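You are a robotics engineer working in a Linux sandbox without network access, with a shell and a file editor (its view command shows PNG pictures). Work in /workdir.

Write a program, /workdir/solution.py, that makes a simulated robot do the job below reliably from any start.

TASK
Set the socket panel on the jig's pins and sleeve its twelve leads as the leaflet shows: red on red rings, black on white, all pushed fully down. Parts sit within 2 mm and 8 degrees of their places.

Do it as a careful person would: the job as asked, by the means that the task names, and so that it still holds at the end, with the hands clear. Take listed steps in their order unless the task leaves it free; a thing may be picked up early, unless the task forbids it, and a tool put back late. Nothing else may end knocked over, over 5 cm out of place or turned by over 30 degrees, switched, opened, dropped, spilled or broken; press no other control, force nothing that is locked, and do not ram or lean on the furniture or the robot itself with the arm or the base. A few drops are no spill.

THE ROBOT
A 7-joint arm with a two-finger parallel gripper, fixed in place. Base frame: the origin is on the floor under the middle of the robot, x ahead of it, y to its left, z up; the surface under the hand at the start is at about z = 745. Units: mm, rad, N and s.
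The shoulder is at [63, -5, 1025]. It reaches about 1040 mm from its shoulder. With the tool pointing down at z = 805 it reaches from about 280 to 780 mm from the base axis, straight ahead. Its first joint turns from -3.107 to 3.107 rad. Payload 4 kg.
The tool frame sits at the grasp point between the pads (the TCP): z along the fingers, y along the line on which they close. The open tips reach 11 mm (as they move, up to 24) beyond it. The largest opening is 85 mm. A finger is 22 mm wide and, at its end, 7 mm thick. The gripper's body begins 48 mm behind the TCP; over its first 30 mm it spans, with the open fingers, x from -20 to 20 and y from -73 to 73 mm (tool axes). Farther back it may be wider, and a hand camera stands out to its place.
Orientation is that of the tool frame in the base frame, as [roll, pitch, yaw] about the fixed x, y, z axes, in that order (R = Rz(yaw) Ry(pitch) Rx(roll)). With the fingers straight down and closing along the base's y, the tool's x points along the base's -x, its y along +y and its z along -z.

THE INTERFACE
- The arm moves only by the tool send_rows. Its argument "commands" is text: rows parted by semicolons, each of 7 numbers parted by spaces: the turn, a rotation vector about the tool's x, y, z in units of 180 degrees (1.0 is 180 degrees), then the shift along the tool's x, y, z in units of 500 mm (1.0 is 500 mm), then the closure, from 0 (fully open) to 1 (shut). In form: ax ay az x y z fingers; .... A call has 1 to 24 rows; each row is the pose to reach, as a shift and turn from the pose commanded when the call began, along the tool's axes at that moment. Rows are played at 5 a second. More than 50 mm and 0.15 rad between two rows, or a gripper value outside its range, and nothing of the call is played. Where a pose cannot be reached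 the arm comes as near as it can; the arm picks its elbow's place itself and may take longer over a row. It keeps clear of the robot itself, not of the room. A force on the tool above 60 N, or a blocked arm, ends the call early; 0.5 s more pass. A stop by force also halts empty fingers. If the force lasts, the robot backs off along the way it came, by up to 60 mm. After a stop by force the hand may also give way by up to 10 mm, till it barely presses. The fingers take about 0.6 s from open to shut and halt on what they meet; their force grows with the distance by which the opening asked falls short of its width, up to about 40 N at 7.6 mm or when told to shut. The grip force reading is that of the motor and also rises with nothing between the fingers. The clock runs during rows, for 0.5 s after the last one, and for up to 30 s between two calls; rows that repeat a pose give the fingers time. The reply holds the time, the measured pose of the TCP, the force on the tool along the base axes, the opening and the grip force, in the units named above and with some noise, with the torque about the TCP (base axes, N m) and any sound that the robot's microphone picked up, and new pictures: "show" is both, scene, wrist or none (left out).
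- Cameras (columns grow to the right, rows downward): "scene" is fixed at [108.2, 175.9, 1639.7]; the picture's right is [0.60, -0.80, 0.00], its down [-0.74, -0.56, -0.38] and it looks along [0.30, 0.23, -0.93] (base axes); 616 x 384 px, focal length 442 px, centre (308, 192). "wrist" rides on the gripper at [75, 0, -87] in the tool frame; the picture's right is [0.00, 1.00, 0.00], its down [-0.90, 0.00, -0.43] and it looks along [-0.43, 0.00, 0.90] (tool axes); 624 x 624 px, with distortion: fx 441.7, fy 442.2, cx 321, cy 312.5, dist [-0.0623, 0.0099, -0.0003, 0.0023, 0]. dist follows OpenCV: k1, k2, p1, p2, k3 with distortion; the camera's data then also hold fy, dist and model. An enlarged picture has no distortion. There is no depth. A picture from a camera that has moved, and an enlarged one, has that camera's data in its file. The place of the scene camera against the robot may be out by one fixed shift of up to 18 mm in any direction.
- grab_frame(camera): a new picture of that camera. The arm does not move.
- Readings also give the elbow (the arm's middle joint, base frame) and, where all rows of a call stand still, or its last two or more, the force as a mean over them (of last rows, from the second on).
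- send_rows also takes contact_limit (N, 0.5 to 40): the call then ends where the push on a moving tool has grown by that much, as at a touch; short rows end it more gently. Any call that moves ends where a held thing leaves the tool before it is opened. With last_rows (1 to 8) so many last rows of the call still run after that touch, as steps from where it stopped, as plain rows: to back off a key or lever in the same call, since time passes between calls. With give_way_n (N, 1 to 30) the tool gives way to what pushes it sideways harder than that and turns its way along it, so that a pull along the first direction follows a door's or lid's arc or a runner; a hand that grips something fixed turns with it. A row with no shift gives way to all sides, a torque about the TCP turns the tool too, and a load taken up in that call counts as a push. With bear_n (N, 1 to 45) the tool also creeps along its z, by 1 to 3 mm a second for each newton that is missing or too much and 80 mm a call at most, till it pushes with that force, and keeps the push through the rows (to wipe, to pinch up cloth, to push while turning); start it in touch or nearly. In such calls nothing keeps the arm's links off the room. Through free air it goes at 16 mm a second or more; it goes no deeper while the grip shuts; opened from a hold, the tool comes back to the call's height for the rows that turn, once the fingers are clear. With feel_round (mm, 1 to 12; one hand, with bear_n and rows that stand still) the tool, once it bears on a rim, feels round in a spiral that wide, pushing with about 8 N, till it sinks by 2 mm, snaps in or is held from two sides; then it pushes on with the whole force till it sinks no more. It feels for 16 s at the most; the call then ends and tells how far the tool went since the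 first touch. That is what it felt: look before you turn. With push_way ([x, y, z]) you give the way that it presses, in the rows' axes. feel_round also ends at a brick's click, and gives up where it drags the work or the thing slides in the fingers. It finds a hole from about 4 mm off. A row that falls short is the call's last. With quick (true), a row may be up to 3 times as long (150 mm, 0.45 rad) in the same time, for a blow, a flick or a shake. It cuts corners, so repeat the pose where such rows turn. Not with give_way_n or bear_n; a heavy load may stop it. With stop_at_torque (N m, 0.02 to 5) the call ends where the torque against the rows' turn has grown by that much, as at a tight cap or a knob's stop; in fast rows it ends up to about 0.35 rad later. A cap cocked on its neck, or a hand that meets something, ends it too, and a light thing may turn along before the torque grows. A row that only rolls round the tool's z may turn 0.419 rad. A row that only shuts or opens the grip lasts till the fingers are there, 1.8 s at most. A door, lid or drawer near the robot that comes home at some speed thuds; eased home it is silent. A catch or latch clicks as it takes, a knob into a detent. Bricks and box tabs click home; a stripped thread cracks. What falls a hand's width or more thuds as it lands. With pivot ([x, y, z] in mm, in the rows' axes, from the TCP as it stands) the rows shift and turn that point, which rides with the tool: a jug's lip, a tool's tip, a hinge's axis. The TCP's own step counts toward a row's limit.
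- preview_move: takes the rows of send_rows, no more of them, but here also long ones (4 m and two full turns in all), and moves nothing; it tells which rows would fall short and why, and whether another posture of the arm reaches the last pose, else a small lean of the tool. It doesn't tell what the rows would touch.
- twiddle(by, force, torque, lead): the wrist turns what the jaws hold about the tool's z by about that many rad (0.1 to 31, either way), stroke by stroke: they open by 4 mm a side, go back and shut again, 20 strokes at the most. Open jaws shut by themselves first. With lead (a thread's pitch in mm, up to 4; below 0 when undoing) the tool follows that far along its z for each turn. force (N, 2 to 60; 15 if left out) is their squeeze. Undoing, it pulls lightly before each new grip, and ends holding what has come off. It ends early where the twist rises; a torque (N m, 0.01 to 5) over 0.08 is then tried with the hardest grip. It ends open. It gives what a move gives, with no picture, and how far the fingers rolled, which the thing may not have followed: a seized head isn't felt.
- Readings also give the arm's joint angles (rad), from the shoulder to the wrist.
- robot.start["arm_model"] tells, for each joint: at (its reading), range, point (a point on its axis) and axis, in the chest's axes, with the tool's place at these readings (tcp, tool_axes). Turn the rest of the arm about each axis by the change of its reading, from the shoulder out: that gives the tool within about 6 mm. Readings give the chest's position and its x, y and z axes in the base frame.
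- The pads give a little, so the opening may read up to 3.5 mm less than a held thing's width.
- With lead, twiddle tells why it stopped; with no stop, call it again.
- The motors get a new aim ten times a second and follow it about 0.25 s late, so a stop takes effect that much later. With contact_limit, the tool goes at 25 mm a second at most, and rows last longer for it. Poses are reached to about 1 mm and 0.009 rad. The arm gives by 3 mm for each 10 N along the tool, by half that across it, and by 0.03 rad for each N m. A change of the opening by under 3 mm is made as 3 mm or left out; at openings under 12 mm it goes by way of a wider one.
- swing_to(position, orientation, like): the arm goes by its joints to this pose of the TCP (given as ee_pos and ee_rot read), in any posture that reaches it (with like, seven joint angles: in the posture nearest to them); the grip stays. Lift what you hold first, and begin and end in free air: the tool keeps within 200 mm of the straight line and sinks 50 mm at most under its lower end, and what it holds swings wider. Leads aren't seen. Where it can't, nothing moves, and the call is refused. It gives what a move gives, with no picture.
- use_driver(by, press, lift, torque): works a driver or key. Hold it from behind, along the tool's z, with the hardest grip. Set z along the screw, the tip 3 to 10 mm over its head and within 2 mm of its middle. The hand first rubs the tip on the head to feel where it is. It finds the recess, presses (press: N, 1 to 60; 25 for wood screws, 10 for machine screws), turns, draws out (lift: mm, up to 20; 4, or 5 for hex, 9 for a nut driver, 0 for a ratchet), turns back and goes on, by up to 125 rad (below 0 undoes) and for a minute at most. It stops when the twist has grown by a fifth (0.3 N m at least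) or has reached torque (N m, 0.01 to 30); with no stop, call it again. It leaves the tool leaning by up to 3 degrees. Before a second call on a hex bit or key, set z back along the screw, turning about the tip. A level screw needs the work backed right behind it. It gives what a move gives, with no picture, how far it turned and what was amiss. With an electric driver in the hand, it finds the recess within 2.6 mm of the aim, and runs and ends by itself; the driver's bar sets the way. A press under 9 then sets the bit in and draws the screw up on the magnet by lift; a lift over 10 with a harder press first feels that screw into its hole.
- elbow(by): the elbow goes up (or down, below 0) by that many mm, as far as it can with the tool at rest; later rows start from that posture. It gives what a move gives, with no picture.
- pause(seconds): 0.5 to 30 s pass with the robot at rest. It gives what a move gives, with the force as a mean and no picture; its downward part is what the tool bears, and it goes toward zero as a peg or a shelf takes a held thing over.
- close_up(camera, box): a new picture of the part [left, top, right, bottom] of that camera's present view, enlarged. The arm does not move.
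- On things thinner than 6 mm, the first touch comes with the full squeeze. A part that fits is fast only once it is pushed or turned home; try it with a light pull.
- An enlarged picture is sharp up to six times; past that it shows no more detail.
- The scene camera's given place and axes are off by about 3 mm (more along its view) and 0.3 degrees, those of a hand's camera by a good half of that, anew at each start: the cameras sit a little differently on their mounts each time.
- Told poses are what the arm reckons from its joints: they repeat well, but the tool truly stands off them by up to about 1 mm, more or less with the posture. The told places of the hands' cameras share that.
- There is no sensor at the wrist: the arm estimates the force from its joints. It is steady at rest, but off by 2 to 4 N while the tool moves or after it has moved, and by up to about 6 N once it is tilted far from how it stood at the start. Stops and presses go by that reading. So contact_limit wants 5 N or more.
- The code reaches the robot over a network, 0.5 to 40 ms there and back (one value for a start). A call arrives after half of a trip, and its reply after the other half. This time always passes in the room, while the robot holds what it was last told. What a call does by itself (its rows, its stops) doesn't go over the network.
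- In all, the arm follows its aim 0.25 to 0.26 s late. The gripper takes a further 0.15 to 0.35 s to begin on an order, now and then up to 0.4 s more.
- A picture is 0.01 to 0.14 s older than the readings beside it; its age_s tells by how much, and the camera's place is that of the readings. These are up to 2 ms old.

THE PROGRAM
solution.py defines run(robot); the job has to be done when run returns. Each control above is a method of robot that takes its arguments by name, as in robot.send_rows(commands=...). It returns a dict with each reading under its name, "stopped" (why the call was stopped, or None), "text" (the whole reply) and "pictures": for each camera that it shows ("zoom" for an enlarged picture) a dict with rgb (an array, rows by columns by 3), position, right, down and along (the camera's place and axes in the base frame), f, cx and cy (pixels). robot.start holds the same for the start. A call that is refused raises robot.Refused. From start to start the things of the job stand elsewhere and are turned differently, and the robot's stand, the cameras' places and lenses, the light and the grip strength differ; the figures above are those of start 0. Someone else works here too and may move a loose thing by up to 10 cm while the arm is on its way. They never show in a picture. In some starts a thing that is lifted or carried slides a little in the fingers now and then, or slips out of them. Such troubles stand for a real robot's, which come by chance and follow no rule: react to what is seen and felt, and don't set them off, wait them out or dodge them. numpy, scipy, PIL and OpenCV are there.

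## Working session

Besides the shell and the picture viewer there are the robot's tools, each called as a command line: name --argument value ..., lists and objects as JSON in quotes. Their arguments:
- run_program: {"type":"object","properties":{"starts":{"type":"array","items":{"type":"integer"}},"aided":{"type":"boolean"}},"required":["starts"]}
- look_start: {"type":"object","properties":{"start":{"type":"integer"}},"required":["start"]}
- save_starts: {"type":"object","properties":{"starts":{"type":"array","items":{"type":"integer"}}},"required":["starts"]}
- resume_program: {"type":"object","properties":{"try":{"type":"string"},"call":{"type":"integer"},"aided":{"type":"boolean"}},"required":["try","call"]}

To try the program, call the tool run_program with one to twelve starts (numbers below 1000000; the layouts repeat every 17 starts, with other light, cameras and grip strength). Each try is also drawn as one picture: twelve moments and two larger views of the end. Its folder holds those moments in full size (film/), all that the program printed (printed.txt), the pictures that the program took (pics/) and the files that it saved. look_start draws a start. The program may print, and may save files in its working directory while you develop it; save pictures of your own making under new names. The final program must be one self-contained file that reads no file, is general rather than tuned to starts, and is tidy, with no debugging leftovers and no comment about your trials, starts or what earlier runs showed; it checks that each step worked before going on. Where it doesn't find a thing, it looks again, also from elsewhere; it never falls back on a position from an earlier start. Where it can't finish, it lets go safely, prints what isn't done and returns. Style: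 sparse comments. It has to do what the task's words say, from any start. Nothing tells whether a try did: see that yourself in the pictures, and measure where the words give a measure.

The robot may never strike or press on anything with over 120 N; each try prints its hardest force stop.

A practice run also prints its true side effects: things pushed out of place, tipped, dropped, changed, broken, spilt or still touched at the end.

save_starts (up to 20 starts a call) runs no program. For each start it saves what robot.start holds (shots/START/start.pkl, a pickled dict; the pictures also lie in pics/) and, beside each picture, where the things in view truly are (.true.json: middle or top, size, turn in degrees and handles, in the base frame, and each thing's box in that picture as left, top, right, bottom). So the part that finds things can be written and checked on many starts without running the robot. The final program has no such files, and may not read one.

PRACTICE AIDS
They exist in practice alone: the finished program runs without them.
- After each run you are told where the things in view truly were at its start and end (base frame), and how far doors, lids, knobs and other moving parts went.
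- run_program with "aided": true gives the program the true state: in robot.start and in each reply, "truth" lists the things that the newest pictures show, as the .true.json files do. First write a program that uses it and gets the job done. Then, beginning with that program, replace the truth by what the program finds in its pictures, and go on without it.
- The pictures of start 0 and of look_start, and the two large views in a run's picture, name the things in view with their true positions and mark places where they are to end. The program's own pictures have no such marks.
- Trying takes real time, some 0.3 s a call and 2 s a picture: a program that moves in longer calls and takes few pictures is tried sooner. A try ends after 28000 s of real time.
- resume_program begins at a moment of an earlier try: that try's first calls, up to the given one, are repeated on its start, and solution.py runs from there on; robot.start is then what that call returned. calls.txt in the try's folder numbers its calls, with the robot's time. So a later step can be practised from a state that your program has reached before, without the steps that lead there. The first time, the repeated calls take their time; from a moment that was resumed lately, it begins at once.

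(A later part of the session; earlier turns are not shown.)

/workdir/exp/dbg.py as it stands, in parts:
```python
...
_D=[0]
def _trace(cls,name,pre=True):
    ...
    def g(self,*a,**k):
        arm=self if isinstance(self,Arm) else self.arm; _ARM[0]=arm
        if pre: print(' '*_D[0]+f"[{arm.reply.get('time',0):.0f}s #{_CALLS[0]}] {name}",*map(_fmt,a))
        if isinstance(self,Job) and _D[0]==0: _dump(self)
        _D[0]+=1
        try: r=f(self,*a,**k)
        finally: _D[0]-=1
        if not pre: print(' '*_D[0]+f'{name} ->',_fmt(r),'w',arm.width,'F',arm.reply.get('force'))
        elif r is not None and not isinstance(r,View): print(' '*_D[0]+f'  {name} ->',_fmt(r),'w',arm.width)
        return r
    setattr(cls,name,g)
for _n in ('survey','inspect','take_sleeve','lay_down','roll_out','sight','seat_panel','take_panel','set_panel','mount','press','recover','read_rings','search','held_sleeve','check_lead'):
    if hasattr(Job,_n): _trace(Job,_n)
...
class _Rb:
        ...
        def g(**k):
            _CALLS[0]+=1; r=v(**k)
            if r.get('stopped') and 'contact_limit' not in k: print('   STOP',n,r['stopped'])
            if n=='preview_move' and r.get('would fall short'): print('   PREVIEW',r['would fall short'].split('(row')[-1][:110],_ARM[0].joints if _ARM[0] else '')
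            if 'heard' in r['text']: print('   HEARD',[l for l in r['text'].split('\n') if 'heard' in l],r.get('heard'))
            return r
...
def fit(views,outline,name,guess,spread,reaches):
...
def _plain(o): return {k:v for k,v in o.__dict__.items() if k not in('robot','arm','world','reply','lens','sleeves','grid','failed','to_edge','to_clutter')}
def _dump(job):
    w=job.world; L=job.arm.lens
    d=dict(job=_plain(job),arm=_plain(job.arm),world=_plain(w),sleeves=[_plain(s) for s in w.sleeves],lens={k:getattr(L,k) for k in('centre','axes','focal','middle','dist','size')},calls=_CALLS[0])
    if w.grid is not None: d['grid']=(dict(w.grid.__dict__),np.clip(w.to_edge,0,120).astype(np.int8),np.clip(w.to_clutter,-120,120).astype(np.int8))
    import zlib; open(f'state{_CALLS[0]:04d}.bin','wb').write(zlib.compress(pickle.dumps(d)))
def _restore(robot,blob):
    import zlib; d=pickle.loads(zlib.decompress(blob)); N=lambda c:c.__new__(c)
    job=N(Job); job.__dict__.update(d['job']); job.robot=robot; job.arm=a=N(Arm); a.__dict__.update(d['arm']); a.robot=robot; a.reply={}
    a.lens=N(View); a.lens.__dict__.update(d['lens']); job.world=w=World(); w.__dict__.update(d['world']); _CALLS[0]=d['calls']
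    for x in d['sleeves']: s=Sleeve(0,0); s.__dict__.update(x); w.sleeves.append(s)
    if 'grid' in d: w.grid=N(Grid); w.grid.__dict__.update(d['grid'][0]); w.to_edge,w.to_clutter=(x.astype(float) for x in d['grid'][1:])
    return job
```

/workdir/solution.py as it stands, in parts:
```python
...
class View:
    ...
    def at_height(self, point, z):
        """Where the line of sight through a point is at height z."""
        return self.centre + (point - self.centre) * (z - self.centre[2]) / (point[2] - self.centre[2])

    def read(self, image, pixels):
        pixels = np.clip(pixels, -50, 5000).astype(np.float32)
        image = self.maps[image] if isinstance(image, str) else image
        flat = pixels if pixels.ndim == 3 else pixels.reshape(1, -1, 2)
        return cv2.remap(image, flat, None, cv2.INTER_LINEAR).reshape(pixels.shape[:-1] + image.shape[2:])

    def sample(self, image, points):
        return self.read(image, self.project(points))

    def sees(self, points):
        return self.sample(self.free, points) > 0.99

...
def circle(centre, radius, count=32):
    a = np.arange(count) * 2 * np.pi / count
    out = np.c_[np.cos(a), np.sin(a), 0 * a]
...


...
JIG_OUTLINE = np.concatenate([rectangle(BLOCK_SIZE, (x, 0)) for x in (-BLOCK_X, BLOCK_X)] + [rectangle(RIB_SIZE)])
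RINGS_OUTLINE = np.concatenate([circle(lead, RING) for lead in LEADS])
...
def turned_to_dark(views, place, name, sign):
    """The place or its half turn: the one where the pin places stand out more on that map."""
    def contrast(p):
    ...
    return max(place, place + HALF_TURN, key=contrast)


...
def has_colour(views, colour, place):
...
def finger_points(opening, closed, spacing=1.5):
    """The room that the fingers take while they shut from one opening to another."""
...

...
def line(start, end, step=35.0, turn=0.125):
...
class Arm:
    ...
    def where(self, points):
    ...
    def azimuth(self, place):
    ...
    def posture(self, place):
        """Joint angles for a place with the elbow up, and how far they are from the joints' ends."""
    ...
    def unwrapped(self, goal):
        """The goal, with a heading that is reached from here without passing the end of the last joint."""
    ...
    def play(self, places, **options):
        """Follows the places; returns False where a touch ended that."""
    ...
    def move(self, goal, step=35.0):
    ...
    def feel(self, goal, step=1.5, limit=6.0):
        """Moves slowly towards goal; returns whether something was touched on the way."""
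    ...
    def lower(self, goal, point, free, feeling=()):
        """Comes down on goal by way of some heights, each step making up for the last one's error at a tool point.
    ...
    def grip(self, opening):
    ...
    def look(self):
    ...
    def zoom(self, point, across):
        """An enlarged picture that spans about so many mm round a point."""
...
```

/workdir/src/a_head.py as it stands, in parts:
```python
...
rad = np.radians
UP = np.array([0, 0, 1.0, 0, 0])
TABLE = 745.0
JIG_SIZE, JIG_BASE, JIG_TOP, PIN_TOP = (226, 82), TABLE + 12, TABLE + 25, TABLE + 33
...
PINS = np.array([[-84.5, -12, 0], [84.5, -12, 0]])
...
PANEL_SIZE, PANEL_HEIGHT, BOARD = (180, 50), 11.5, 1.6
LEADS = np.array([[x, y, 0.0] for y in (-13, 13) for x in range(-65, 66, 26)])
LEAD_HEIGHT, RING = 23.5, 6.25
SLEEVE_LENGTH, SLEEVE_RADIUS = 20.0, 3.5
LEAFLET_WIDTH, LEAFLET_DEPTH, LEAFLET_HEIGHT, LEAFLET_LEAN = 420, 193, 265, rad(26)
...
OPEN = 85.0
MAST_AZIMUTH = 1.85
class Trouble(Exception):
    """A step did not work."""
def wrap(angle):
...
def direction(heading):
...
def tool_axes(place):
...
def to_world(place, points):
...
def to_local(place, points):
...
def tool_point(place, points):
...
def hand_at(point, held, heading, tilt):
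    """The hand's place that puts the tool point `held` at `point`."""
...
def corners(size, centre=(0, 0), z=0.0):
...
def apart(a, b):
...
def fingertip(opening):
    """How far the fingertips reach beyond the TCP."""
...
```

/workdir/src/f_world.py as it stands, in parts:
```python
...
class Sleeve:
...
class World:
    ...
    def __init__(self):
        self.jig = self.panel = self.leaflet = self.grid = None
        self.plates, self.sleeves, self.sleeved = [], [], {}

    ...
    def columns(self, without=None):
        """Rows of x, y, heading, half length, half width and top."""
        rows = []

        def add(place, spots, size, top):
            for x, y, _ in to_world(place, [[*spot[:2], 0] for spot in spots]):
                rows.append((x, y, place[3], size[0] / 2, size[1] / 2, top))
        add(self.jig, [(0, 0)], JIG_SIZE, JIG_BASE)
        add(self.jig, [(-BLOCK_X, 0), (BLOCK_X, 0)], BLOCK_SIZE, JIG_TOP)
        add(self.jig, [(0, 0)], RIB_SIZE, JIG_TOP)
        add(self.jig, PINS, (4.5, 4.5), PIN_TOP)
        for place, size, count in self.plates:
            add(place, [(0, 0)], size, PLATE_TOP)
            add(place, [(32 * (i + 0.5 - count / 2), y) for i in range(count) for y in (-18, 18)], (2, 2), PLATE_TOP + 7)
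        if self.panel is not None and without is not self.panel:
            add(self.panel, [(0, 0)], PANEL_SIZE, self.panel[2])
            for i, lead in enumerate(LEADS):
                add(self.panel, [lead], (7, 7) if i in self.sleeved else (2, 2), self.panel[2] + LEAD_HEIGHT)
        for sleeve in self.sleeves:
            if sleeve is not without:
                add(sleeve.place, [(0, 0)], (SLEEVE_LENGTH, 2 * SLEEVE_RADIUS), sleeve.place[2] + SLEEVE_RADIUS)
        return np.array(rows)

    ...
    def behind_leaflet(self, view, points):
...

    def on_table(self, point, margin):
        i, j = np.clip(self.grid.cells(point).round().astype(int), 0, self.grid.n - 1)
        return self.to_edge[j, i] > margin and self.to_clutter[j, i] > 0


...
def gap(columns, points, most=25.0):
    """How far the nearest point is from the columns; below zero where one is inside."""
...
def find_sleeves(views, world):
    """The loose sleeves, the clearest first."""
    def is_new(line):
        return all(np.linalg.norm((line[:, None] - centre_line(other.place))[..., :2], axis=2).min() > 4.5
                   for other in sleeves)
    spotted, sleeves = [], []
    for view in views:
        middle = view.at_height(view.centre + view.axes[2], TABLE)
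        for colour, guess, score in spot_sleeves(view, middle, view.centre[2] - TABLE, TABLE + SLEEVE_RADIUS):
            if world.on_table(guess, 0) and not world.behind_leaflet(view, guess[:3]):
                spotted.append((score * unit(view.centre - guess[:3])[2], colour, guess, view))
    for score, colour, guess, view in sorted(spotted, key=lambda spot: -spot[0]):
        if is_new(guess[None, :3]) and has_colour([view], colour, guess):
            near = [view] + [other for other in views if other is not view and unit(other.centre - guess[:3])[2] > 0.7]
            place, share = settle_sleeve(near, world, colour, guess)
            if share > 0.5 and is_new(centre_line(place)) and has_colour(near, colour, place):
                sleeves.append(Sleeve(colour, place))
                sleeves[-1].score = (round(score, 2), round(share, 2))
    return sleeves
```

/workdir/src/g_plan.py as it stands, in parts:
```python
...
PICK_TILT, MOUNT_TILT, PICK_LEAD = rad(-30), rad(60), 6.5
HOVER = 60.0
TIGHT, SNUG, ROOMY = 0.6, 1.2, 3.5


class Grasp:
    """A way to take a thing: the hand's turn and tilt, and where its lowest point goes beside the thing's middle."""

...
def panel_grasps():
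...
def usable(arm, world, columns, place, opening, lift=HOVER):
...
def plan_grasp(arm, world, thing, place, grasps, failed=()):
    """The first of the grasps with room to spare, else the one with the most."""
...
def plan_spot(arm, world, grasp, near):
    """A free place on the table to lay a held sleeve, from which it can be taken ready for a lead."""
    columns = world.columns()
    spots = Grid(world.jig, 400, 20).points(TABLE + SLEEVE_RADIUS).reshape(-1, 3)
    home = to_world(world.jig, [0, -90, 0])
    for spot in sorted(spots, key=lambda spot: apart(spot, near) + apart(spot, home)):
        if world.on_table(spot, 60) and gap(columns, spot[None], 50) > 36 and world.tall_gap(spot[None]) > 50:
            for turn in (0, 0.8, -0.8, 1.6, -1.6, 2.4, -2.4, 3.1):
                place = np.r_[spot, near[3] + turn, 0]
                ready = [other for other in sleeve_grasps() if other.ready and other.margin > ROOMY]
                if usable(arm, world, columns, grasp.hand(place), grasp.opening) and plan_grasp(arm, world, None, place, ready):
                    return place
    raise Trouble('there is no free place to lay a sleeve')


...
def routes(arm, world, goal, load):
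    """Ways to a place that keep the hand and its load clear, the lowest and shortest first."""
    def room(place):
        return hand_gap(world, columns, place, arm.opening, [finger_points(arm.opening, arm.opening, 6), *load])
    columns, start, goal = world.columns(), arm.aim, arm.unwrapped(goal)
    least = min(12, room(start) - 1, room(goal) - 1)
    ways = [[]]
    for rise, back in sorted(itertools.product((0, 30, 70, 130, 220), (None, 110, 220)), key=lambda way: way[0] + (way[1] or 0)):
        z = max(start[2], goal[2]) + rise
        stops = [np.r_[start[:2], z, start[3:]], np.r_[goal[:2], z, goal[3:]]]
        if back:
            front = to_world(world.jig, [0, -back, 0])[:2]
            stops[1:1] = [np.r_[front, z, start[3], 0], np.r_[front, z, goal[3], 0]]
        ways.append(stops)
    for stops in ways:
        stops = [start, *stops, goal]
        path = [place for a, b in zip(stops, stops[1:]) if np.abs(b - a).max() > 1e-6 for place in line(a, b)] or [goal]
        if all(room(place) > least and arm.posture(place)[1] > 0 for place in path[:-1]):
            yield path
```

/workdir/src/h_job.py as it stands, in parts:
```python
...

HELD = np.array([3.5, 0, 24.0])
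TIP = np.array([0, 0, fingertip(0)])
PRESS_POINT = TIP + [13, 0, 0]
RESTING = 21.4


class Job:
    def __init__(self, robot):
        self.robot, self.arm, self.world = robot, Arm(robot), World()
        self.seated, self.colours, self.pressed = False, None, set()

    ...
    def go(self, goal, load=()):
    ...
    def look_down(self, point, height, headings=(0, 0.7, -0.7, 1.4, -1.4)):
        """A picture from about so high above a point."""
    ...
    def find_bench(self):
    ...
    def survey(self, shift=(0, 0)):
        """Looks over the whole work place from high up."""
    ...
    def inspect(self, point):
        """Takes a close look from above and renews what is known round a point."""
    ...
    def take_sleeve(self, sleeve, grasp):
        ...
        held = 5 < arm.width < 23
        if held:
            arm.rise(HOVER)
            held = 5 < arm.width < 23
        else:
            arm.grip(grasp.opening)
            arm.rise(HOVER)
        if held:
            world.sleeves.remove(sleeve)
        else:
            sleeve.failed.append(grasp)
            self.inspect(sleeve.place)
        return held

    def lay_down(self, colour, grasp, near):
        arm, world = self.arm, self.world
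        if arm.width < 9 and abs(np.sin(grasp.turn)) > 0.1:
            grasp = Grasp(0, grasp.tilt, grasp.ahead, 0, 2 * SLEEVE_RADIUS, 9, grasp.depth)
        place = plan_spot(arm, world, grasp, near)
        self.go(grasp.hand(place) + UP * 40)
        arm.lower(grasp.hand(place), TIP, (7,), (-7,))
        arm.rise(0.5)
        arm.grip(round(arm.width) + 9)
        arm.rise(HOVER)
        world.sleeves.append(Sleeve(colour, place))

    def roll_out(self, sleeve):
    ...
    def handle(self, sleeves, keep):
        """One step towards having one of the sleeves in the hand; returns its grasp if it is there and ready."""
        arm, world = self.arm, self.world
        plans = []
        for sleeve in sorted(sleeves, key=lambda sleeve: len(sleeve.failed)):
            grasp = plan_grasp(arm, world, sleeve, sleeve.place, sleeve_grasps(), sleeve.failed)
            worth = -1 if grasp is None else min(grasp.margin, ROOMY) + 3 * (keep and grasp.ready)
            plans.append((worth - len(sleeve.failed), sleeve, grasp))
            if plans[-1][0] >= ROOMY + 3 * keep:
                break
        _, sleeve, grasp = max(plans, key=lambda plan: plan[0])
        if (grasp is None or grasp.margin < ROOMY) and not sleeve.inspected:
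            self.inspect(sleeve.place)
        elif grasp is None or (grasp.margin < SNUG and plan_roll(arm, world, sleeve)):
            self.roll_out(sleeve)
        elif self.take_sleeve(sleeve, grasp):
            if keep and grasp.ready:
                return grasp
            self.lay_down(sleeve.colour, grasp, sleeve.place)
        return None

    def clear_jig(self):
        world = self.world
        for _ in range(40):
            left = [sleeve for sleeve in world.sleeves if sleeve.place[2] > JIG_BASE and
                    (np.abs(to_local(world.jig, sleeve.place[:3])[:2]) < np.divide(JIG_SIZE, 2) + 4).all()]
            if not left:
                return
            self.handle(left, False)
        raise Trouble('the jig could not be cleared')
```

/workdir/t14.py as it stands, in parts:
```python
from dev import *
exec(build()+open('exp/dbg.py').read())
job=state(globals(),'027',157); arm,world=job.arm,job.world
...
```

```bash
cd /workdir && python - <<'E'
s=open('src/g_plan.py').read()
old=s[s.index("    ways = [[]]\n"):s.index("    for stops in ways:")]
new='''    azimuth = min((arm.azimuth(start) + arm.azimuth(goal)) / 2, MAST_AZIMUTH - 0.5)
    ways = [[]]
    for rise, radius in sorted(itertools.product((0, 30, 70, 130, 220), (0, 560, 440)), key=lambda way: way[0] + 80 * bool(way[1])):
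        z = min(start[2], goal[2]) + rise
        first, last = (np.r_[place[:2], max(z, place[2]), place[3:]] for place in (start, goal))
        inward = np.r_[arm.shoulder[:2] + radius * direction(azimuth)[:2], max(z, TABLE + 110)]
        if radius:
            ways.append([first, np.r_[inward, (start[3] + goal[3]) / 2, 0], last])
            ways.append([first, np.r_[inward, start[3], 0], np.r_[inward, goal[3], 0], last])
        elif rise:
            ways.append([first, last])
'''
s=s.replace(old,new)
s=s.replace("key=lambda spot: apart(spot, near) + apart(spot, home))","key=lambda spot: apart(spot, near) + 2 * apart(spot, home))")
s+='''

def plan_mount(arm, world, tip):
    """The heading along or across the rows of leads that suits the arm best for putting on a sleeve."""
    columns = world.columns()
    options = []
    for quarter in range(4):
        hand = hand_at(tip, MOUTH, world.panel[3] + quarter * np.pi / 2, MOUNT_TILT)
        if usable(arm, world, columns, hand - UP * 8, 12, 45):
            options.append((min(arm.posture(hand)[1], 0.5) - 0.15 * (quarter % 2) - 0.01 * quarter, hand[3]))
    if not options:
        raise Trouble('the arm cannot reach a lead')
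    return max(options)[1]
'''
s=s.replace("""HOVER = 60.0
""","""HOVER = 60.0
TIP = np.array([0, 0, fingertip(0)])
HELD = TIP + [11 - 7.3, 0, 0]
MOUTH = HELD + SLEEVE_LENGTH / 2 * np.array([-np.cos(PICK_TILT), 0, -np.sin(PICK_TILT)])
PRESS_POINT = TIP + [13, 0, 0]
""")
open('src/g_plan.py','w').write(s)

s=open('src/f_world.py').read()
s=s.replace("""            for i, lead in enumerate(LEADS):
                add(self.panel, [lead], (7, 7) if i in self.sleeved else (2, 2), self.panel[2] + LEAD_HEIGHT)
""","""            add(self.panel, LEADS, (2, 2), self.panel[2] + LEAD_HEIGHT)
            add(self.panel, LEADS[list(self.sleeved)], (7, 7), self.panel[2] + RESTING)
""").replace("for x, y, _ in to_world(place, [[*spot[:2], 0] for spot in spots]):","for x, y, _ in (to_world(place, [*spot[:2], 0]) for spot in spots):")
s=s.replace("self.plates, self.sleeves, self.sleeved = [], [], {}","self.plates, self.sleeves, self.sleeved = [], [], set()")
s=s.replace("""            if world.on_table(guess, 0) and not world.behind_leaflet(view, guess[:3]):
""","""            if world.on_table(guess, 0) and not world.behind_leaflet(view, guess[:3]) and not world.behind_sleeved(view, guess[:3]):
""")
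s=s.replace("""    def on_table(self""","""    def behind_sleeved(self, view, point):
        return any(apart(view.at_height(point, self.panel[2] + height), self.leads()[i]) < 5
                   for i in self.sleeved for height in (0, 5, 10, 15, 20))

    def on_table(self""")
open('src/f_world.py','w').write(s)
s=open('src/a_head.py').read()
s=s.replace("SLEEVE_LENGTH, SLEEVE_RADIUS = 20.0, 3.5","SLEEVE_LENGTH, SLEEVE_RADIUS, RESTING = 20.0, 3.5, 21.4\nSLEEVES = {'red': 4, 'black': 8}")
open('src/a_head.py','w').write(s)

s=open('src/h_job.py').read()
s=s.replace('''HELD = np.array([3.5, 0, 24.0])
TIP = np.array([0, 0, fingertip(0)])
PRESS_POINT = TIP + [13, 0, 0]
RESTING = 21.4


''','')
s=s.replace("self.seated, self.colours, self.pressed = False, None, set()","self.seated, self.colours, self.pressed, self.held = False, None, set(), None")
s=s.replace("""            world.sleeves.remove(sleeve)
""","""            world.sleeves.remove(sleeve)
            self.held = sleeve, grasp
""")
s=s.replace("""    def lay_down(self, colour, grasp, near):
        arm, world = self.arm, self.world
""","""    def lay_down(self):
        arm, world = self.arm, self.world
        sleeve, grasp = self.held
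""").replace("plan_spot(arm, world, grasp, near)","plan_spot(arm, world, grasp, sleeve.place)").replace("""        arm.grip(round(arm.width) + 9)
        arm.rise(HOVER)
        world.sleeves.append(Sleeve(colour, place))
""","""        self.let_go(round(arm.width) + 9)
        world.sleeves.append(Sleeve(sleeve.colour, place))
        arm.rise(HOVER)

    def let_go(self, opening):
        self.held = None
        self.arm.grip(opening)
""").replace("""            if keep and grasp.ready:
                return grasp
            self.lay_down(sleeve.colour, grasp, sleeve.place)
        return None
""","""            if keep and grasp.ready and arm.width < 9:
                return True
            self.lay_down()
        return False
""").replace('''returns its grasp if it is there and ready."""''','''returns whether it is there and ready."""''')
old=s[s.index("    def clear_jig(self):"):]
new='''    def fetch(self, colour):
        for _ in range(30):
            sleeves = [sleeve for sleeve in self.world.sleeves if sleeve.colour == colour]
            if not sleeves:
                self.search(colour)
            elif self.handle(sleeves, True):
                return
        raise Trouble(f'no {colour} sleeve could be taken')

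    def search(self, colour):
        """Looks again for a sleeve: from high up, then from close by, spot after spot."""
        def found():
            return any(sleeve.colour == colour for sleeve in world.sleeves)
        world = self.world
        self.survey()
        for x, y in ((0, 0), (0, -140), (-180, -80), (180, -80), (-180, 70), (180, 70), (0, 90),
                     (-340, -100), (340, -100), (-340, 80), (340, 80), (-150, -230), (150, -230)):
            if not found():
                self.inspect(to_world(world.jig, [x, y, 0]))
        if not found():
            raise Trouble(f'no {colour} sleeve was found')

    def clear_jig(self):
        world, checked = self.world, False
        for _ in range(40):
            left = [sleeve for sleeve in world.sleeves if sleeve.place[2] > JIG_BASE and
                    (np.abs(to_local(world.jig, sleeve.place[:3])[:2]) < np.divide(JIG_SIZE, 2) + 4).all()]
            if left:
                self.handle(left, False)
            elif checked:
                return
            else:
                self.inspect(world.jig)
            checked = not left
        raise Trouble('the jig could not be cleared')

    # ------------------------------------------------------------ the panel

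    def sight_panel(self, guess):
        view = self.arm.look()
        place, _ = fit([view], RINGS_OUTLINE, 'ring', guess, [5, 5, 4, 0.06, 0.06], (6, 3.5, 2))
        place, share = fit([view], RINGS_OUTLINE, 'ring', place, [1, 1, 1.5, 0.02, 0.03], (1.5, 0.8, 0.5))
        if share < 0.55 or turned_to_dark([view], place, 'black', 1) is not place:
            return None
        return place

    def seat_panel(self):
        arm, world = self.arm, self.world
        failed = []
        for _ in range(8):
            if world.panel is None:
                raise Trouble('the panel was not found')
            self.clear_jig()
            seat = np.r_[world.jig[:2], JIG_TOP + BOARD, world.jig[3], 0]
            columns = world.columns()
            grasps = [grasp for grasp in panel_grasps() if usable(arm, world, columns, grasp.hand(seat), grasp.opening)]
            grasp = plan_grasp(arm, world, world.panel, world.panel, grasps, failed)
            if grasp is None:
                near = [sleeve for sleeve in world.sleeves if apart(sleeve.place, world.panel) < 90]
                if not near:
                    break
                self.handle(near, False)
                continue
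            self.go(grasp.hand(seat) + UP * 35)
            arm.grip(OPEN)
            pins, share = fit([arm.look()], JIG_OUTLINE, 'white', world.jig, [3, 3, 3, 0.02, 0], (4, 2, 1, 0.6))
            if share > 0.3:
                seat = pins + UP * BOARD
            if not self.take_panel(grasp):
                failed.append(grasp)
            elif self.set_panel(grasp, seat):
                return
        raise Trouble('the panel could not be seated')

    def take_panel(self, grasp):
        arm, world = self.arm, self.world
        self.go(grasp.hand(world.panel) + UP * HOVER)
        arm.grip(grasp.opening)
        place = self.sight_panel(world.panel)
        if place is None:
            self.survey()
            return False
        if place[2] < TABLE + PANEL_HEIGHT + 2.5:
            place[2] = TABLE + PANEL_HEIGHT
        world.panel = place
        _, touched = arm.lower(grasp.hand(place), TIP, (30, 16), (0,))
        if not touched:
            arm.grip(0)
            if 44 < arm.width < 53:
                self.held, world.panel = (place, grasp), None
                arm.rise(HOVER, 10)
                return True
            arm.grip(grasp.opening)
        arm.rise(HOVER)
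        self.inspect(place)
        return False

    def set_panel(self, grasp, seat):
        """Lowers the panel onto the pins, lets go, and returns whether it is then seen to sit on them."""
        arm, world = self.arm, self.world
        def held_at(place):
            return (place[:3] - arm.position) @ arm.axes
        nominal = grasp.hand(seat)
        outline = corners(PANEL_SIZE, z=-PANEL_HEIGHT)
        load = (to_world(seat, np.linspace(outline, np.roll(outline, 1, axis=0), 12).reshape(-1, 3)) - nominal[:3]) @ tool_axes(nominal)
        self.go(nominal + UP * 24, [load])
        place = seat + UP * 24
        for nudge in ((0, 0), (0, 0), (1.2, 0), (-1.2, 0), (0, 1.2), (0, -1.2)):
            place = self.sight_panel(place)
            if place is None:
                raise Trouble('the panel is not seen in the hand')
            point, turn = held_at(place), wrap(arm.place[3] - place[3])
            goal = hand_at(to_world(seat, [*nudge, 0]), point, seat[3] + turn, arm.place[4] - place[4] * np.cos(turn))
            height, touched = arm.lower(goal, point, (20, 14, 10.5), (-6,))
            if touched and 1.5 < height < 7.5:
                arm.feel(arm.aim - UP * (height + 8), 1.0, 12)
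            place = self.sight_panel(np.r_[arm.where(point), seat[3:]])
            if place is not None and np.abs(to_local(seat, to_world(place, PINS)) - PINS).max() < 2.2:
                break
            arm.rise(24 - height, 6)
            place = seat + UP * 24
        else:
            raise Trouble('the panel does not go onto the pins')
        self.let_go(grasp.opening)
        arm.rise(35, 8)
        world.panel = self.sight_panel(seat)
        if world.panel is None:
            raise Trouble('the panel is not seen on the jig')
        self.seated = np.abs(to_local(seat, to_world(world.panel, PINS)) - PINS).max() < 1.2
        if self.seated:
            world.panel[[2, 4]] = JIG_TOP + BOARD, 0
        return self.seated

    def put_back(self):
        place, grasp = self.held
        self.go(grasp.hand(place) + UP * HOVER)
        self.arm.lower(grasp.hand(place), TIP, (20,), (-7,))
        self.let_go(grasp.opening)
        self.arm.rise(HOVER)

    def read_rings(self):
        """Glare pales a red ring, so each counts by its reddest look from several sides."""
        world = self.world
        rings = circle(np.zeros(3), RING - 1.7, 16)[:, 0]
        redness = np.full(len(LEADS), -1.0)
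        for count, (x, y) in enumerate(((70, -30), (-70, -30), (0, -110), (0, 30), (140, 0), (-140, 0))):
            view = self.look_down(to_world(world.panel, [x, y, 0]), 200)
            place, share = fit([view], RINGS_OUTLINE, 'ring', world.panel, [3, 3, 0, 0.02, 0], (4, 2, 1))
            for i, lead in enumerate(to_world(place, LEADS)):
                if share > 0.5 and view.sees(lead + rings).all():
                    redness[i] = max(redness[i], np.median(view.sample('red', lead + rings)))
            if count and redness.min() > -1 and (redness > 0.17).sum() == SLEEVES['red']:
                return ['red' if value > 0.17 else 'black' for value in redness]
        raise Trouble('the colours of the rings could not be read')

    # ------------------------------------------------------------ sleeving

    def sight_lead(self, index):
        """The foot of a lead, by the rings round it."""
        world = self.world
        view = self.arm.zoom(world.leads()[index], 85)
        place, share = fit([view], RINGS_OUTLINE, 'ring', world.panel, [2, 2, 0, 0.003, 0], (3.5, 2, 1, 0.5))
        if share < 0.3:
            raise Trouble('the rings are not seen where they were')
        return to_world(place, LEADS[index])

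    def sight_held(self, colour):
        """The lower end of the held sleeve in the tool's axes and the hand's tilt that sets it upright."""
        arm = self.arm
        view = arm.zoom(arm.where(HELD), 30)
        guess = np.r_[arm.where(HELD), arm.place[3], arm.place[4] - PICK_TILT]
        place, share = fit([view], sleeve_outline, colour, guess, [0.4, 0.4, 1.5, 0, 0.1], (3, 1.5, 0.8, 0.4))
        mouth = (to_world(place, [-SLEEVE_LENGTH / 2, 0, 0]) - arm.position) @ arm.axes
        tilt = arm.place[4] + np.pi / 2 - place[4]
        if share < 0.4 or abs(tilt - MOUNT_TILT) > 0.2 or np.linalg.norm(mouth - MOUTH) > 4.5:
            return None
        return mouth, tilt

    def has_sleeve(self, index, colour):
        arm = self.arm
        guess = np.r_[self.world.leads()[index] + [0, 0, RESTING - SLEEVE_LENGTH / 2], arm.place[3], np.pi / 2]
        view = arm.zoom(guess[:3], 45)
        place, share = fit([view], sleeve_outline, colour, guess, [1.5, 1.5, 1.5, 0, 0], (3, 1.5, 0.8))
        return share > 0.35 and has_colour([view], colour, place)

    def mount(self, index, colour):
        """Slips the held sleeve over a lead; returns False where it had to be laid down again."""
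        arm, world = self.arm, self.world
        lead = world.leads()[index]
        heading = plan_mount(arm, world, lead + [0, 0, LEAD_HEIGHT])
        aside = direction(heading + np.pi / 2)
        waiting = lead + 13 * aside * np.sign(aside @ (world.panel[:3] - lead)) - 20 * direction(heading) + [0, 0, LEAD_HEIGHT + 10]
        for nudge in (0, 1.3, -1.3, 2.5, -2.5):
            self.go(hand_at(waiting, MOUTH, heading, MOUNT_TILT))
            held = self.sight_held(colour)
            if held is None:
                break
            mouth, tilt = held
            goal = hand_at(self.sight_lead(index) + nudge * direction(heading) + [0, 0, LEAD_HEIGHT], mouth, heading, tilt)
            columns = world.columns()
            depths = [depth for depth in (8, 7, 6, 5, 4) if gap(columns, tool_point(goal - UP * depth, finger_points(12, 7))) > 0.9]
            if not depths:
                break
            height, touched = arm.lower(goal, mouth, (10, 6, 3), (-depths[0],))
            if height < -3:
                self.let_go(12)
                arm.rise(12 - height, 6)
                arm.move(arm.aim + np.r_[-20 * direction(heading), 0, 0] + UP * 10)
                if not self.has_sleeve(index, colour):
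                    raise Trouble(f'a {colour} sleeve missed its lead')
                world.sleeved.add(index)
                return True
            arm.rise(10 - height, 5)
        self.lay_down()
        return False

    def press(self, index):
        """Pushes a sleeve home with the edge of the shut fingertips on its rim, beside the lead."""
        arm, world = self.arm, self.world
        columns, top = world.columns(), np.array([0, 0, RESTING])
        hands = [hand_at(world.leads()[index] + top, PRESS_POINT, world.panel[3] + rad(turn), 0) for turn in (45, 135, -45, -135)]
        hands = [hand for hand in hands if usable(arm, world, columns, hand, 0, 20)]
        if not hands:
            raise Trouble('the arm cannot reach a sleeve to press it')
        hand = min(hands, key=lambda hand: abs(arm.unwrapped(hand)[3] - arm.aim[3]))
        arm.grip(0)
        self.go(hand + UP * 13)
        lead, nudge = self.sight_lead(index), 0.0
        for _ in range(6):
            goal = hand_at(lead + top + nudge * direction(hand[3]), PRESS_POINT, hand[3], 0)
            height, touched = arm.lower(goal, PRESS_POINT, (9, 5), (-9,))
            home = touched and -2.8 < height < 0.9 and self.push(height)
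            arm.move(goal + UP * 13, 8)
            if home:
                self.pressed.add(index)
                return
            nudge += -0.6 if touched and height >= 0.9 else 0.5
        raise Trouble('a sleeve does not go home')

    def push(self, height):
        """Bears down from a touch, harder and harder; returns whether the sleeve snapped home or was home already."""
        arm = self.arm
        start = arm.where(PRESS_POINT)[2]
        while arm.reply['force'][2] < 50 and arm.position[2] - arm.aim[2] < 32:
            arm.play(line(arm.aim, arm.aim - UP * (3 if arm.reply['force'][2] > 35 else 6), 1.5))
            if start - arm.where(PRESS_POINT)[2] > 4.5:
                return False
            if 'snap' in arm.reply['text']:
                return True
        return height < -0.8

    # ------------------------------------------------------------ all of it

    def work(self):
        world = self.world
        if world.jig is None:
            self.find_bench()
        self.survey()
        if not self.seated:
            self.seat_panel()
        self.colours = self.colours or self.read_rings()
        self.sleeve_all()

    def sleeve_all(self):
        world = self.world
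        for colour in SLEEVES:
            leads = [i for i in range(len(LEADS)) if self.colours[i] == colour]
            for index in leads:
                for _ in range(4):
                    if index not in world.sleeved:
                        self.fetch(colour)
                        self.mount(index, colour)
                if index not in world.sleeved:
                    raise Trouble(f'a {colour} sleeve could not be put on')
            for index in leads:
                if index not in self.pressed:
                    self.press(index)

    def stand_clear(self):
        """Lifts the hand and puts down what it holds."""
        arm = self.arm
        if self.held and arm.width < 4:
            self.held = None
        arm.rise(max(0, TABLE + 110 - arm.aim[2]))
        if self.held:
            self.lay_down() if isinstance(self.held[0], Sleeve) else self.put_back()

    def report(self):
        if not self.seated:
            print('Not done: the panel is not on the pins.')
        if len(self.pressed) < len(LEADS):
            print(f'Not done: {len(LEADS) - len(self.world.sleeved)} leads are bare and '
                  f'{len(self.world.sleeved - self.pressed)} sleeves are not pushed home.')


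def run(robot):
    job = Job(robot)
    for _ in range(8):
        try:
            job.work()
            break
        except Trouble as trouble:
            print(f'Trouble: {trouble}.')
            job.stand_clear()
    job.stand_clear()
    job.report()
'''
s=s.replace(old,new); open('src/h_job.py','w').write(s)
s=open('exp/dbg.py').read()
s=s.replace("'held_sleeve','check_lead'","'sight_held','has_sleeve','push','stand_clear'").replace("if isinstance(self,Job) and _D[0]==0: _dump(self)","if isinstance(self,Job) and (_D[0]==0 or name in('take_panel','set_panel')): _dump(self)").replace("'seat_panel',","")
s=s.replace("d=dict(job=_plain(job),","J=_plain(job); h=J.pop('held'); J['held']=None\n    H=h and (_plain(h[0]) if isinstance(h[0],Sleeve) else h[0],_plain(h[1]))\n    d=dict(job=J,held=H,")
s=s.replace("    if 'grid' in d:","""    if d.get('held'):
        a0,g0=d['held']; g=N(Grasp); g.__dict__.update(g0)
        if isinstance(a0,dict): s=Sleeve(0,0); s.__dict__.update(a0); a0=s
        job.held=a0,g
    if 'grid' in d:""")
s+='''
_run=run
def run(robot): _run(_Rb(robot))
'''
open('exp/dbg.py','w').write(s)
E
cat > exp/e14.py <<'E'
def run(robot):
    job=Job(_Rb(robot)); job.find_bench(); job.survey(); job.seat_panel(); job.colours=job.read_rings(); print(job.colours)
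    i=job.colours.index('red'); job.fetch('red'); job.mount(i,'red'); job.press(i)
    i=job.colours.index('black'); job.fetch('black'); job.mount(i,'black'); job.press(i); _dump(job)
E
cat src/*.py exp/dbg.py exp/e14.py > solution.py; python -c "import solution"
```

```text
(no output)
```

run_program --starts '[16]'

```text
start 16: the program crashed; ended at 217 s after 149 calls; force stops 0; side effects: none; picture: runs/028_start16/film.png
truly, at the start (base frame, mm): twelve-up socket panel middle [478.0, 184.0, 763.0], turned 123.0 degrees; long black sleeve middle [379.0, 575.0, 748.0], turned 67.0 degrees; long black sleeve middle [197.0, 407.0, 749.0], turned 156.0 degrees; long black sleeve middle [181.0, 481.0, 749.0], turned -132.0 degrees; long black sleeve middle [393.0, 386.0, 749.0], turned -72.0 degrees; long black sleeve middle [335.0, 709.0, 749.0], turned 148.0 degrees; long black sleeve middle [125.0, 685.0, 749.0], turned -140.0 degrees; long black sleeve middle [262.0, 499.0, 749.0], turned 30.0 degrees; long black sleeve middle [136.0, 596.0, 749.0], turned -93.0 degrees; long red sleeve middle [299.0, 390.0, 749.0], turned 111.0 degrees; long red sleeve middle [435.0, 611.0, 749.0], turned 13.0 degrees; long red sleeve middle [589.0, 196.0, 749.0], turned -169.0 degrees; long red sleeve middle [345.0, 376.0, 749.0], turned 19.0 degrees
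truly, at the end (base frame, mm): twelve-up socket panel middle [390.0, 483.0, 779.0], turned -45.0 degrees; long black sleeve middle [379.0, 575.0, 748.0], turned 67.0 degrees; long black sleeve middle [197.0, 407.0, 749.0], turned 156.0 degrees; long black sleeve middle [181.0, 481.0, 749.0], turned -132.0 degrees; long black sleeve middle [393.0, 386.0, 749.0], turned -72.0 degrees; long black sleeve middle [262.0, 499.0, 749.0], turned 30.0 degrees; long black sleeve middle [136.0, 596.0, 749.0], turned -93.0 degrees; long red sleeve middle [299.0, 390.0, 749.0], turned 111.0 degrees; long red sleeve middle [311.0, 443.0, 748.0], turned -170.0 degrees; long red sleeve middle [345.0, 376.0, 749.0], turned 19.0 degrees; leaflet middle [539.0, 705.0, 878.0], turned -44.0 degrees
0, -0.0, -0.0, -0.0]
 lower -> (0.23,False) w 64.5 F [-2.4, 0.2, 0.5]
  take_panel -> True w 49.9
[124s #80] set_panel G(turn0 t0 a0 s0 o64 m5.0) [389.4, 480.84, 771.75, 5.5, 0.0]
   fit17 ring 0.96 [388.99, 480.03, 794.82, 5.49, 0.0] moved [0.0, -0.0, 0.0, -0.0, 0.0]
 lower -> (1.44,True) w 49.9 F [0.7, 3.7, -1.0]
   fit18 ring 0.96 [390.48, 480.94, 772.68, 5.5, 0.0] moved [0.0, -0.0, -0.0, 0.0, 0.0]
   fit19 ring 0.97 [390.37, 480.69, 772.73, 5.5, 0.0] moved [0.0, -0.0, -0.0, 0.0, 0.0]
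  set_panel -> True w 64.8
[135s #91] read_rings
  read_rings -> list12 w 85.2
['black', 'red', 'black', 'black', 'red', 'black', 'red', 'black', 'black', 'red', 'black', 'black']
[143s #98] take_sleeve red[591.9, 195.0, 748.5, 1.8] G(turn0 t-30 a6.5 s0 o16.0 m4.5)
 [148s #101] sight red[591.9, 195.0, 748.5, 1.8]
    fit20 red 1.00 [590.87, 195.21, 748.5, 1.76, 0.0] moved [0.0, -0.0, 0.0, -0.0, 0.0]
   sight -> [590.87, 195.21, 748.5, 1.76, 0.0] w 16.1
 lower -> (-0.21,True) w 16.1 F [1.0, -0.1, 0.3]
  take_sleeve -> True w 7.1
[160s #110] mount 1 red
 [164s #112] sight_held red
    fit21 red 0.95 [376.36, 494.97, 817.08, 2.35, 1.57] moved [-0.01, 0.16, 1.21, 0.0, -0.01]
   sight_held -> ([-3.88, 0.12, 28.24],1.05) w 7.1
   fit22 ring 0.97 [390.01, 483.62, 771.6, 5.5, 0.0] moved [-0.36, 2.93, 0.0, -0.0, 0.0]
 [164s #114] lay_down
  lower -> (-0.04,True) w 7.1 F [0.9, -0.4, 0.6]
  mount -> False w 16.1
[176s #121] press 1
   fit23 ring 0.75 [391.72, 481.09, 771.6, 5.5, 0.0] moved [1.35, 0.4, 0.0, -0.0, 0.0]
 lower -> (-9.16,False) w 0.0 F [-0.6, -0.3, -0.4]
 lower -> (-9.16,False) w 0.0 F [-1.8, 1.1, -0.8]
 lower -> (-8.76,False) w 0.0 F [-0.2, 0.3, -1.2]
 lower -> (-8.56,False) w 0.0 F [-0.6, -0.3, -0.7]
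 lower -> (-9.16,False) w 0.0 F [-0.4, 0.7, -0.6]
 lower -> (-8.96,False) w 0.0 F [-0.5, 0.3, -0.8]
Traceback (most recent call last):
  File "solution.py", line 1544, in run
    i=job.colours.index('red'); job.fetch('red'); job.mount(i,'red'); job.press(i)
                                                                      ~~~~~~~~~^^^
  File "solution.py", line 1486, in g
    try: r=f(self,*a,**k)
           ~^^^^^^^^^^^^^
  File "solution.py", line 1396, in press
    raise Trouble('a sleeve does not go home')
<run_path>.Trouble: a sleeve does not go home
```

```bash
cd /workdir; cut -c1-200 runs/028_start16/printed.txt | head -90
```

```text
  fit1 dark 0.86 [2.81, -0.57, -2.09, 0.0, 0.0] moved [2.81, -0.57, -2.09, 0.0, 0.0]
[4s #2] survey
[12s #8] inspect [393.09, 482.15, 770.0, 5.5, 0.0]
   fit2 white 0.93 [392.17, 482.25, 770.0, 5.5, 0.0] moved [-0.92, 0.1, 0.0, -0.0, 0.0]
  fit3 white 0.91 [390.4, 481.55, 769.99, 5.5, 0.0] moved [-1.77, -0.7, -0.01, 0.0, 0.0]
[33s #14] take_panel G(turn0 t0 a0 s0 o64 m5.0)
   fit4 ring 0.99 [479.41, 184.4, 756.78, 2.15, -0.0] moved [-0.0, 0.0, -0.01, -0.0, 0.0]
 lower -> (-0.35,False) w 63.9 F [-0.1, 0.0, 0.2]
  take_panel -> True w 49.9
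[50s #24] set_panel G(turn0 t0 a0 s0 o64 m5.0) [390.4, 481.55, 771.59, 5.5, 0.0]
   fit5 ring 0.96 [390.3, 480.04, 795.38, 5.5, 0.0] moved [0.0, -0.0, 0.0, -0.0, 0.0]
 lower -> (1.64,True) w 49.9 F [-1.5, 0.9, 1.0]
   fit6 ring 0.94 [390.38, 480.86, 772.84, 5.5, 0.0] moved [0.0, -0.0, -0.0, 0.0, 0.0]
   fit7 ring 0.97 [390.39, 480.84, 772.76, 5.5, 0.0] moved [0.0, -0.0, -0.01, -0.0, 0.0]
  set_panel -> False w 64.8
[68s #37] inspect [392.17, 482.25, 770.0, 5.5, 0.0]
   fit8 white 0.45 [392.62, 482.87, 770.0, 5.5, 0.0] moved [0.45, 0.62, 0.0, -0.0, 0.0]
  fit9 white 0.53 [390.64, 481.72, 770.24, 5.5, 0.0] moved [-1.53, -0.53, 0.24, 0.01, 0.0]
[79s #44] take_panel G(turn0 t0 a0 s0 o64 m5.0)
   fit10 ring 0.99 [390.45, 480.81, 772.72, 5.5, 0.0] moved [0.0, -0.0, -0.01, -0.0, -0.0]
 lower -> (0.43,False) w 64.5 F [-0.7, -0.1, 0.7]
  take_panel -> True w 49.9
[91s #53] set_panel G(turn0 t0 a0 s0 o64 m5.0) [390.64, 481.72, 771.84, 5.5, 0.0]
   fit11 ring 0.96 [390.14, 480.64, 794.83, 5.5, -0.0] moved [0.0, -0.0, -0.0, 0.0, -0.0]
 lower -> (1.33,True) w 49.9 F [-1.2, 0.4, -0.7]
   fit12 ring 0.95 [390.84, 480.97, 772.75, 5.5, 0.0] moved [0.0, -0.0, 0.0, 0.0, 0.0]
   fit13 ring 0.98 [390.57, 481.13, 772.88, 5.5, 0.0] moved [0.0, -0.0, -0.0, -0.0, 0.0]
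  set_panel -> False w 64.8
[101s #64] inspect [392.17, 482.25, 770.0, 5.5, 0.0]
   fit14 white 0.36 [392.54, 482.9, 770.0, 5.5, 0.0] moved [0.37, 0.65, 0.0, 0.0, 0.0]
  fit15 white 0.50 [389.4, 480.84, 770.15, 5.5, 0.0] moved [-2.77, -1.41, 0.15, -0.0, 0.0]
[112s #71] take_panel G(turn0 t0 a0 s0 o64 m5.0)
   fit16 ring 0.99 [390.81, 481.04, 772.72, 5.5, 0.0] moved [0.0, -0.0, -0.0, -0.0, -0.0]
 lower -> (0.23,False) w 64.5 F [-2.4, 0.2, 0.5]
  take_panel -> True w 49.9
[124s #80] set_panel G(turn0 t0 a0 s0 o64 m5.0) [389.4, 480.84, 771.75, 5.5, 0.0]
   fit17 ring 0.96 [388.99, 480.03, 794.82, 5.49, 0.0] moved [0.0, -0.0, 0.0, -0.0, 0.0]
 lower -> (1.44,True) w 49.9 F [0.7, 3.7, -1.0]
   fit18 ring 0.96 [390.48, 480.94, 772.68, 5.5, 0.0] moved [0.0, -0.0, -0.0, 0.0, 0.0]
   fit19 ring 0.97 [390.37, 480.69, 772.73, 5.5, 0.0] moved [0.0, -0.0, -0.0, 0.0, 0.0]
  set_panel -> True w 64.8
[135s #91] read_rings
  read_rings -> list12 w 85.2
['black', 'red', 'black', 'black', 'red', 'black', 'red', 'black', 'black', 'red', 'black', 'black']
[143s #98] take_sleeve red[591.9, 195.0, 748.5, 1.8] G(turn0 t-30 a6.5 s0 o16.0 m4.5)
 [148s #101] sight red[591.9, 195.0, 748.5, 1.8]
    fit20 red 1.00 [590.87, 195.21, 748.5, 1.76, 0.0] moved [0.0, -0.0, 0.0, -0.0, 0.0]
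   sight -> [590.87, 195.21, 748.5, 1.76, 0.0] w 16.1
 lower -> (-0.21,True) w 16.1 F [1.0, -0.1, 0.3]
  take_sleeve -> True w 7.1
[160s #110] mount 1 red
 [164s #112] sight_held red
    fit21 red 0.95 [376.36, 494.97, 817.08, 2.35, 1.57] moved [-0.01, 0.16, 1.21, 0.0, -0.01]
   sight_held -> ([-3.88, 0.12, 28.24],1.05) w 7.1
   fit22 ring 0.97 [390.01, 483.62, 771.6, 5.5, 0.0] moved [-0.36, 2.93, 0.0, -0.0, 0.0]
 [164s #114] lay_down
  lower -> (-0.04,True) w 7.1 F [0.9, -0.4, 0.6]
  mount -> False w 16.1
[176s #121] press 1
   fit23 ring 0.75 [391.72, 481.09, 771.6, 5.5, 0.0] moved [1.35, 0.4, 0.0, -0.0, 0.0]
 lower -> (-9.16,False) w 0.0 F [-0.6, -0.3, -0.4]
 lower -> (-9.16,False) w 0.0 F [-1.8, 1.1, -0.8]
 lower -> (-8.76,False) w 0.0 F [-0.2, 0.3, -1.2]
 lower -> (-8.56,False) w 0.0 F [-0.6, -0.3, -0.7]
 lower -> (-9.16,False) w 0.0 F [-0.4, 0.7, -0.6]
 lower -> (-8.96,False) w 0.0 F [-0.5, 0.3, -0.8]
Traceback (most recent call last):
  File "solution.py", line 1544, in run
    i=job.colours.index('red'); job.fetch('red'); job.mount(i,'red'); job.press(i)
                                                                      ~~~~~~~~~^^^
  File "solution.py", line 1486, in g
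    try: r=f(self,*a,**k)
           ~^^^^^^^^^^^^^
  File "solution.py", line 1396, in press
    raise Trouble('a sleeve does not go home')
<run_path>.Trouble: a sleeve does not go home
```

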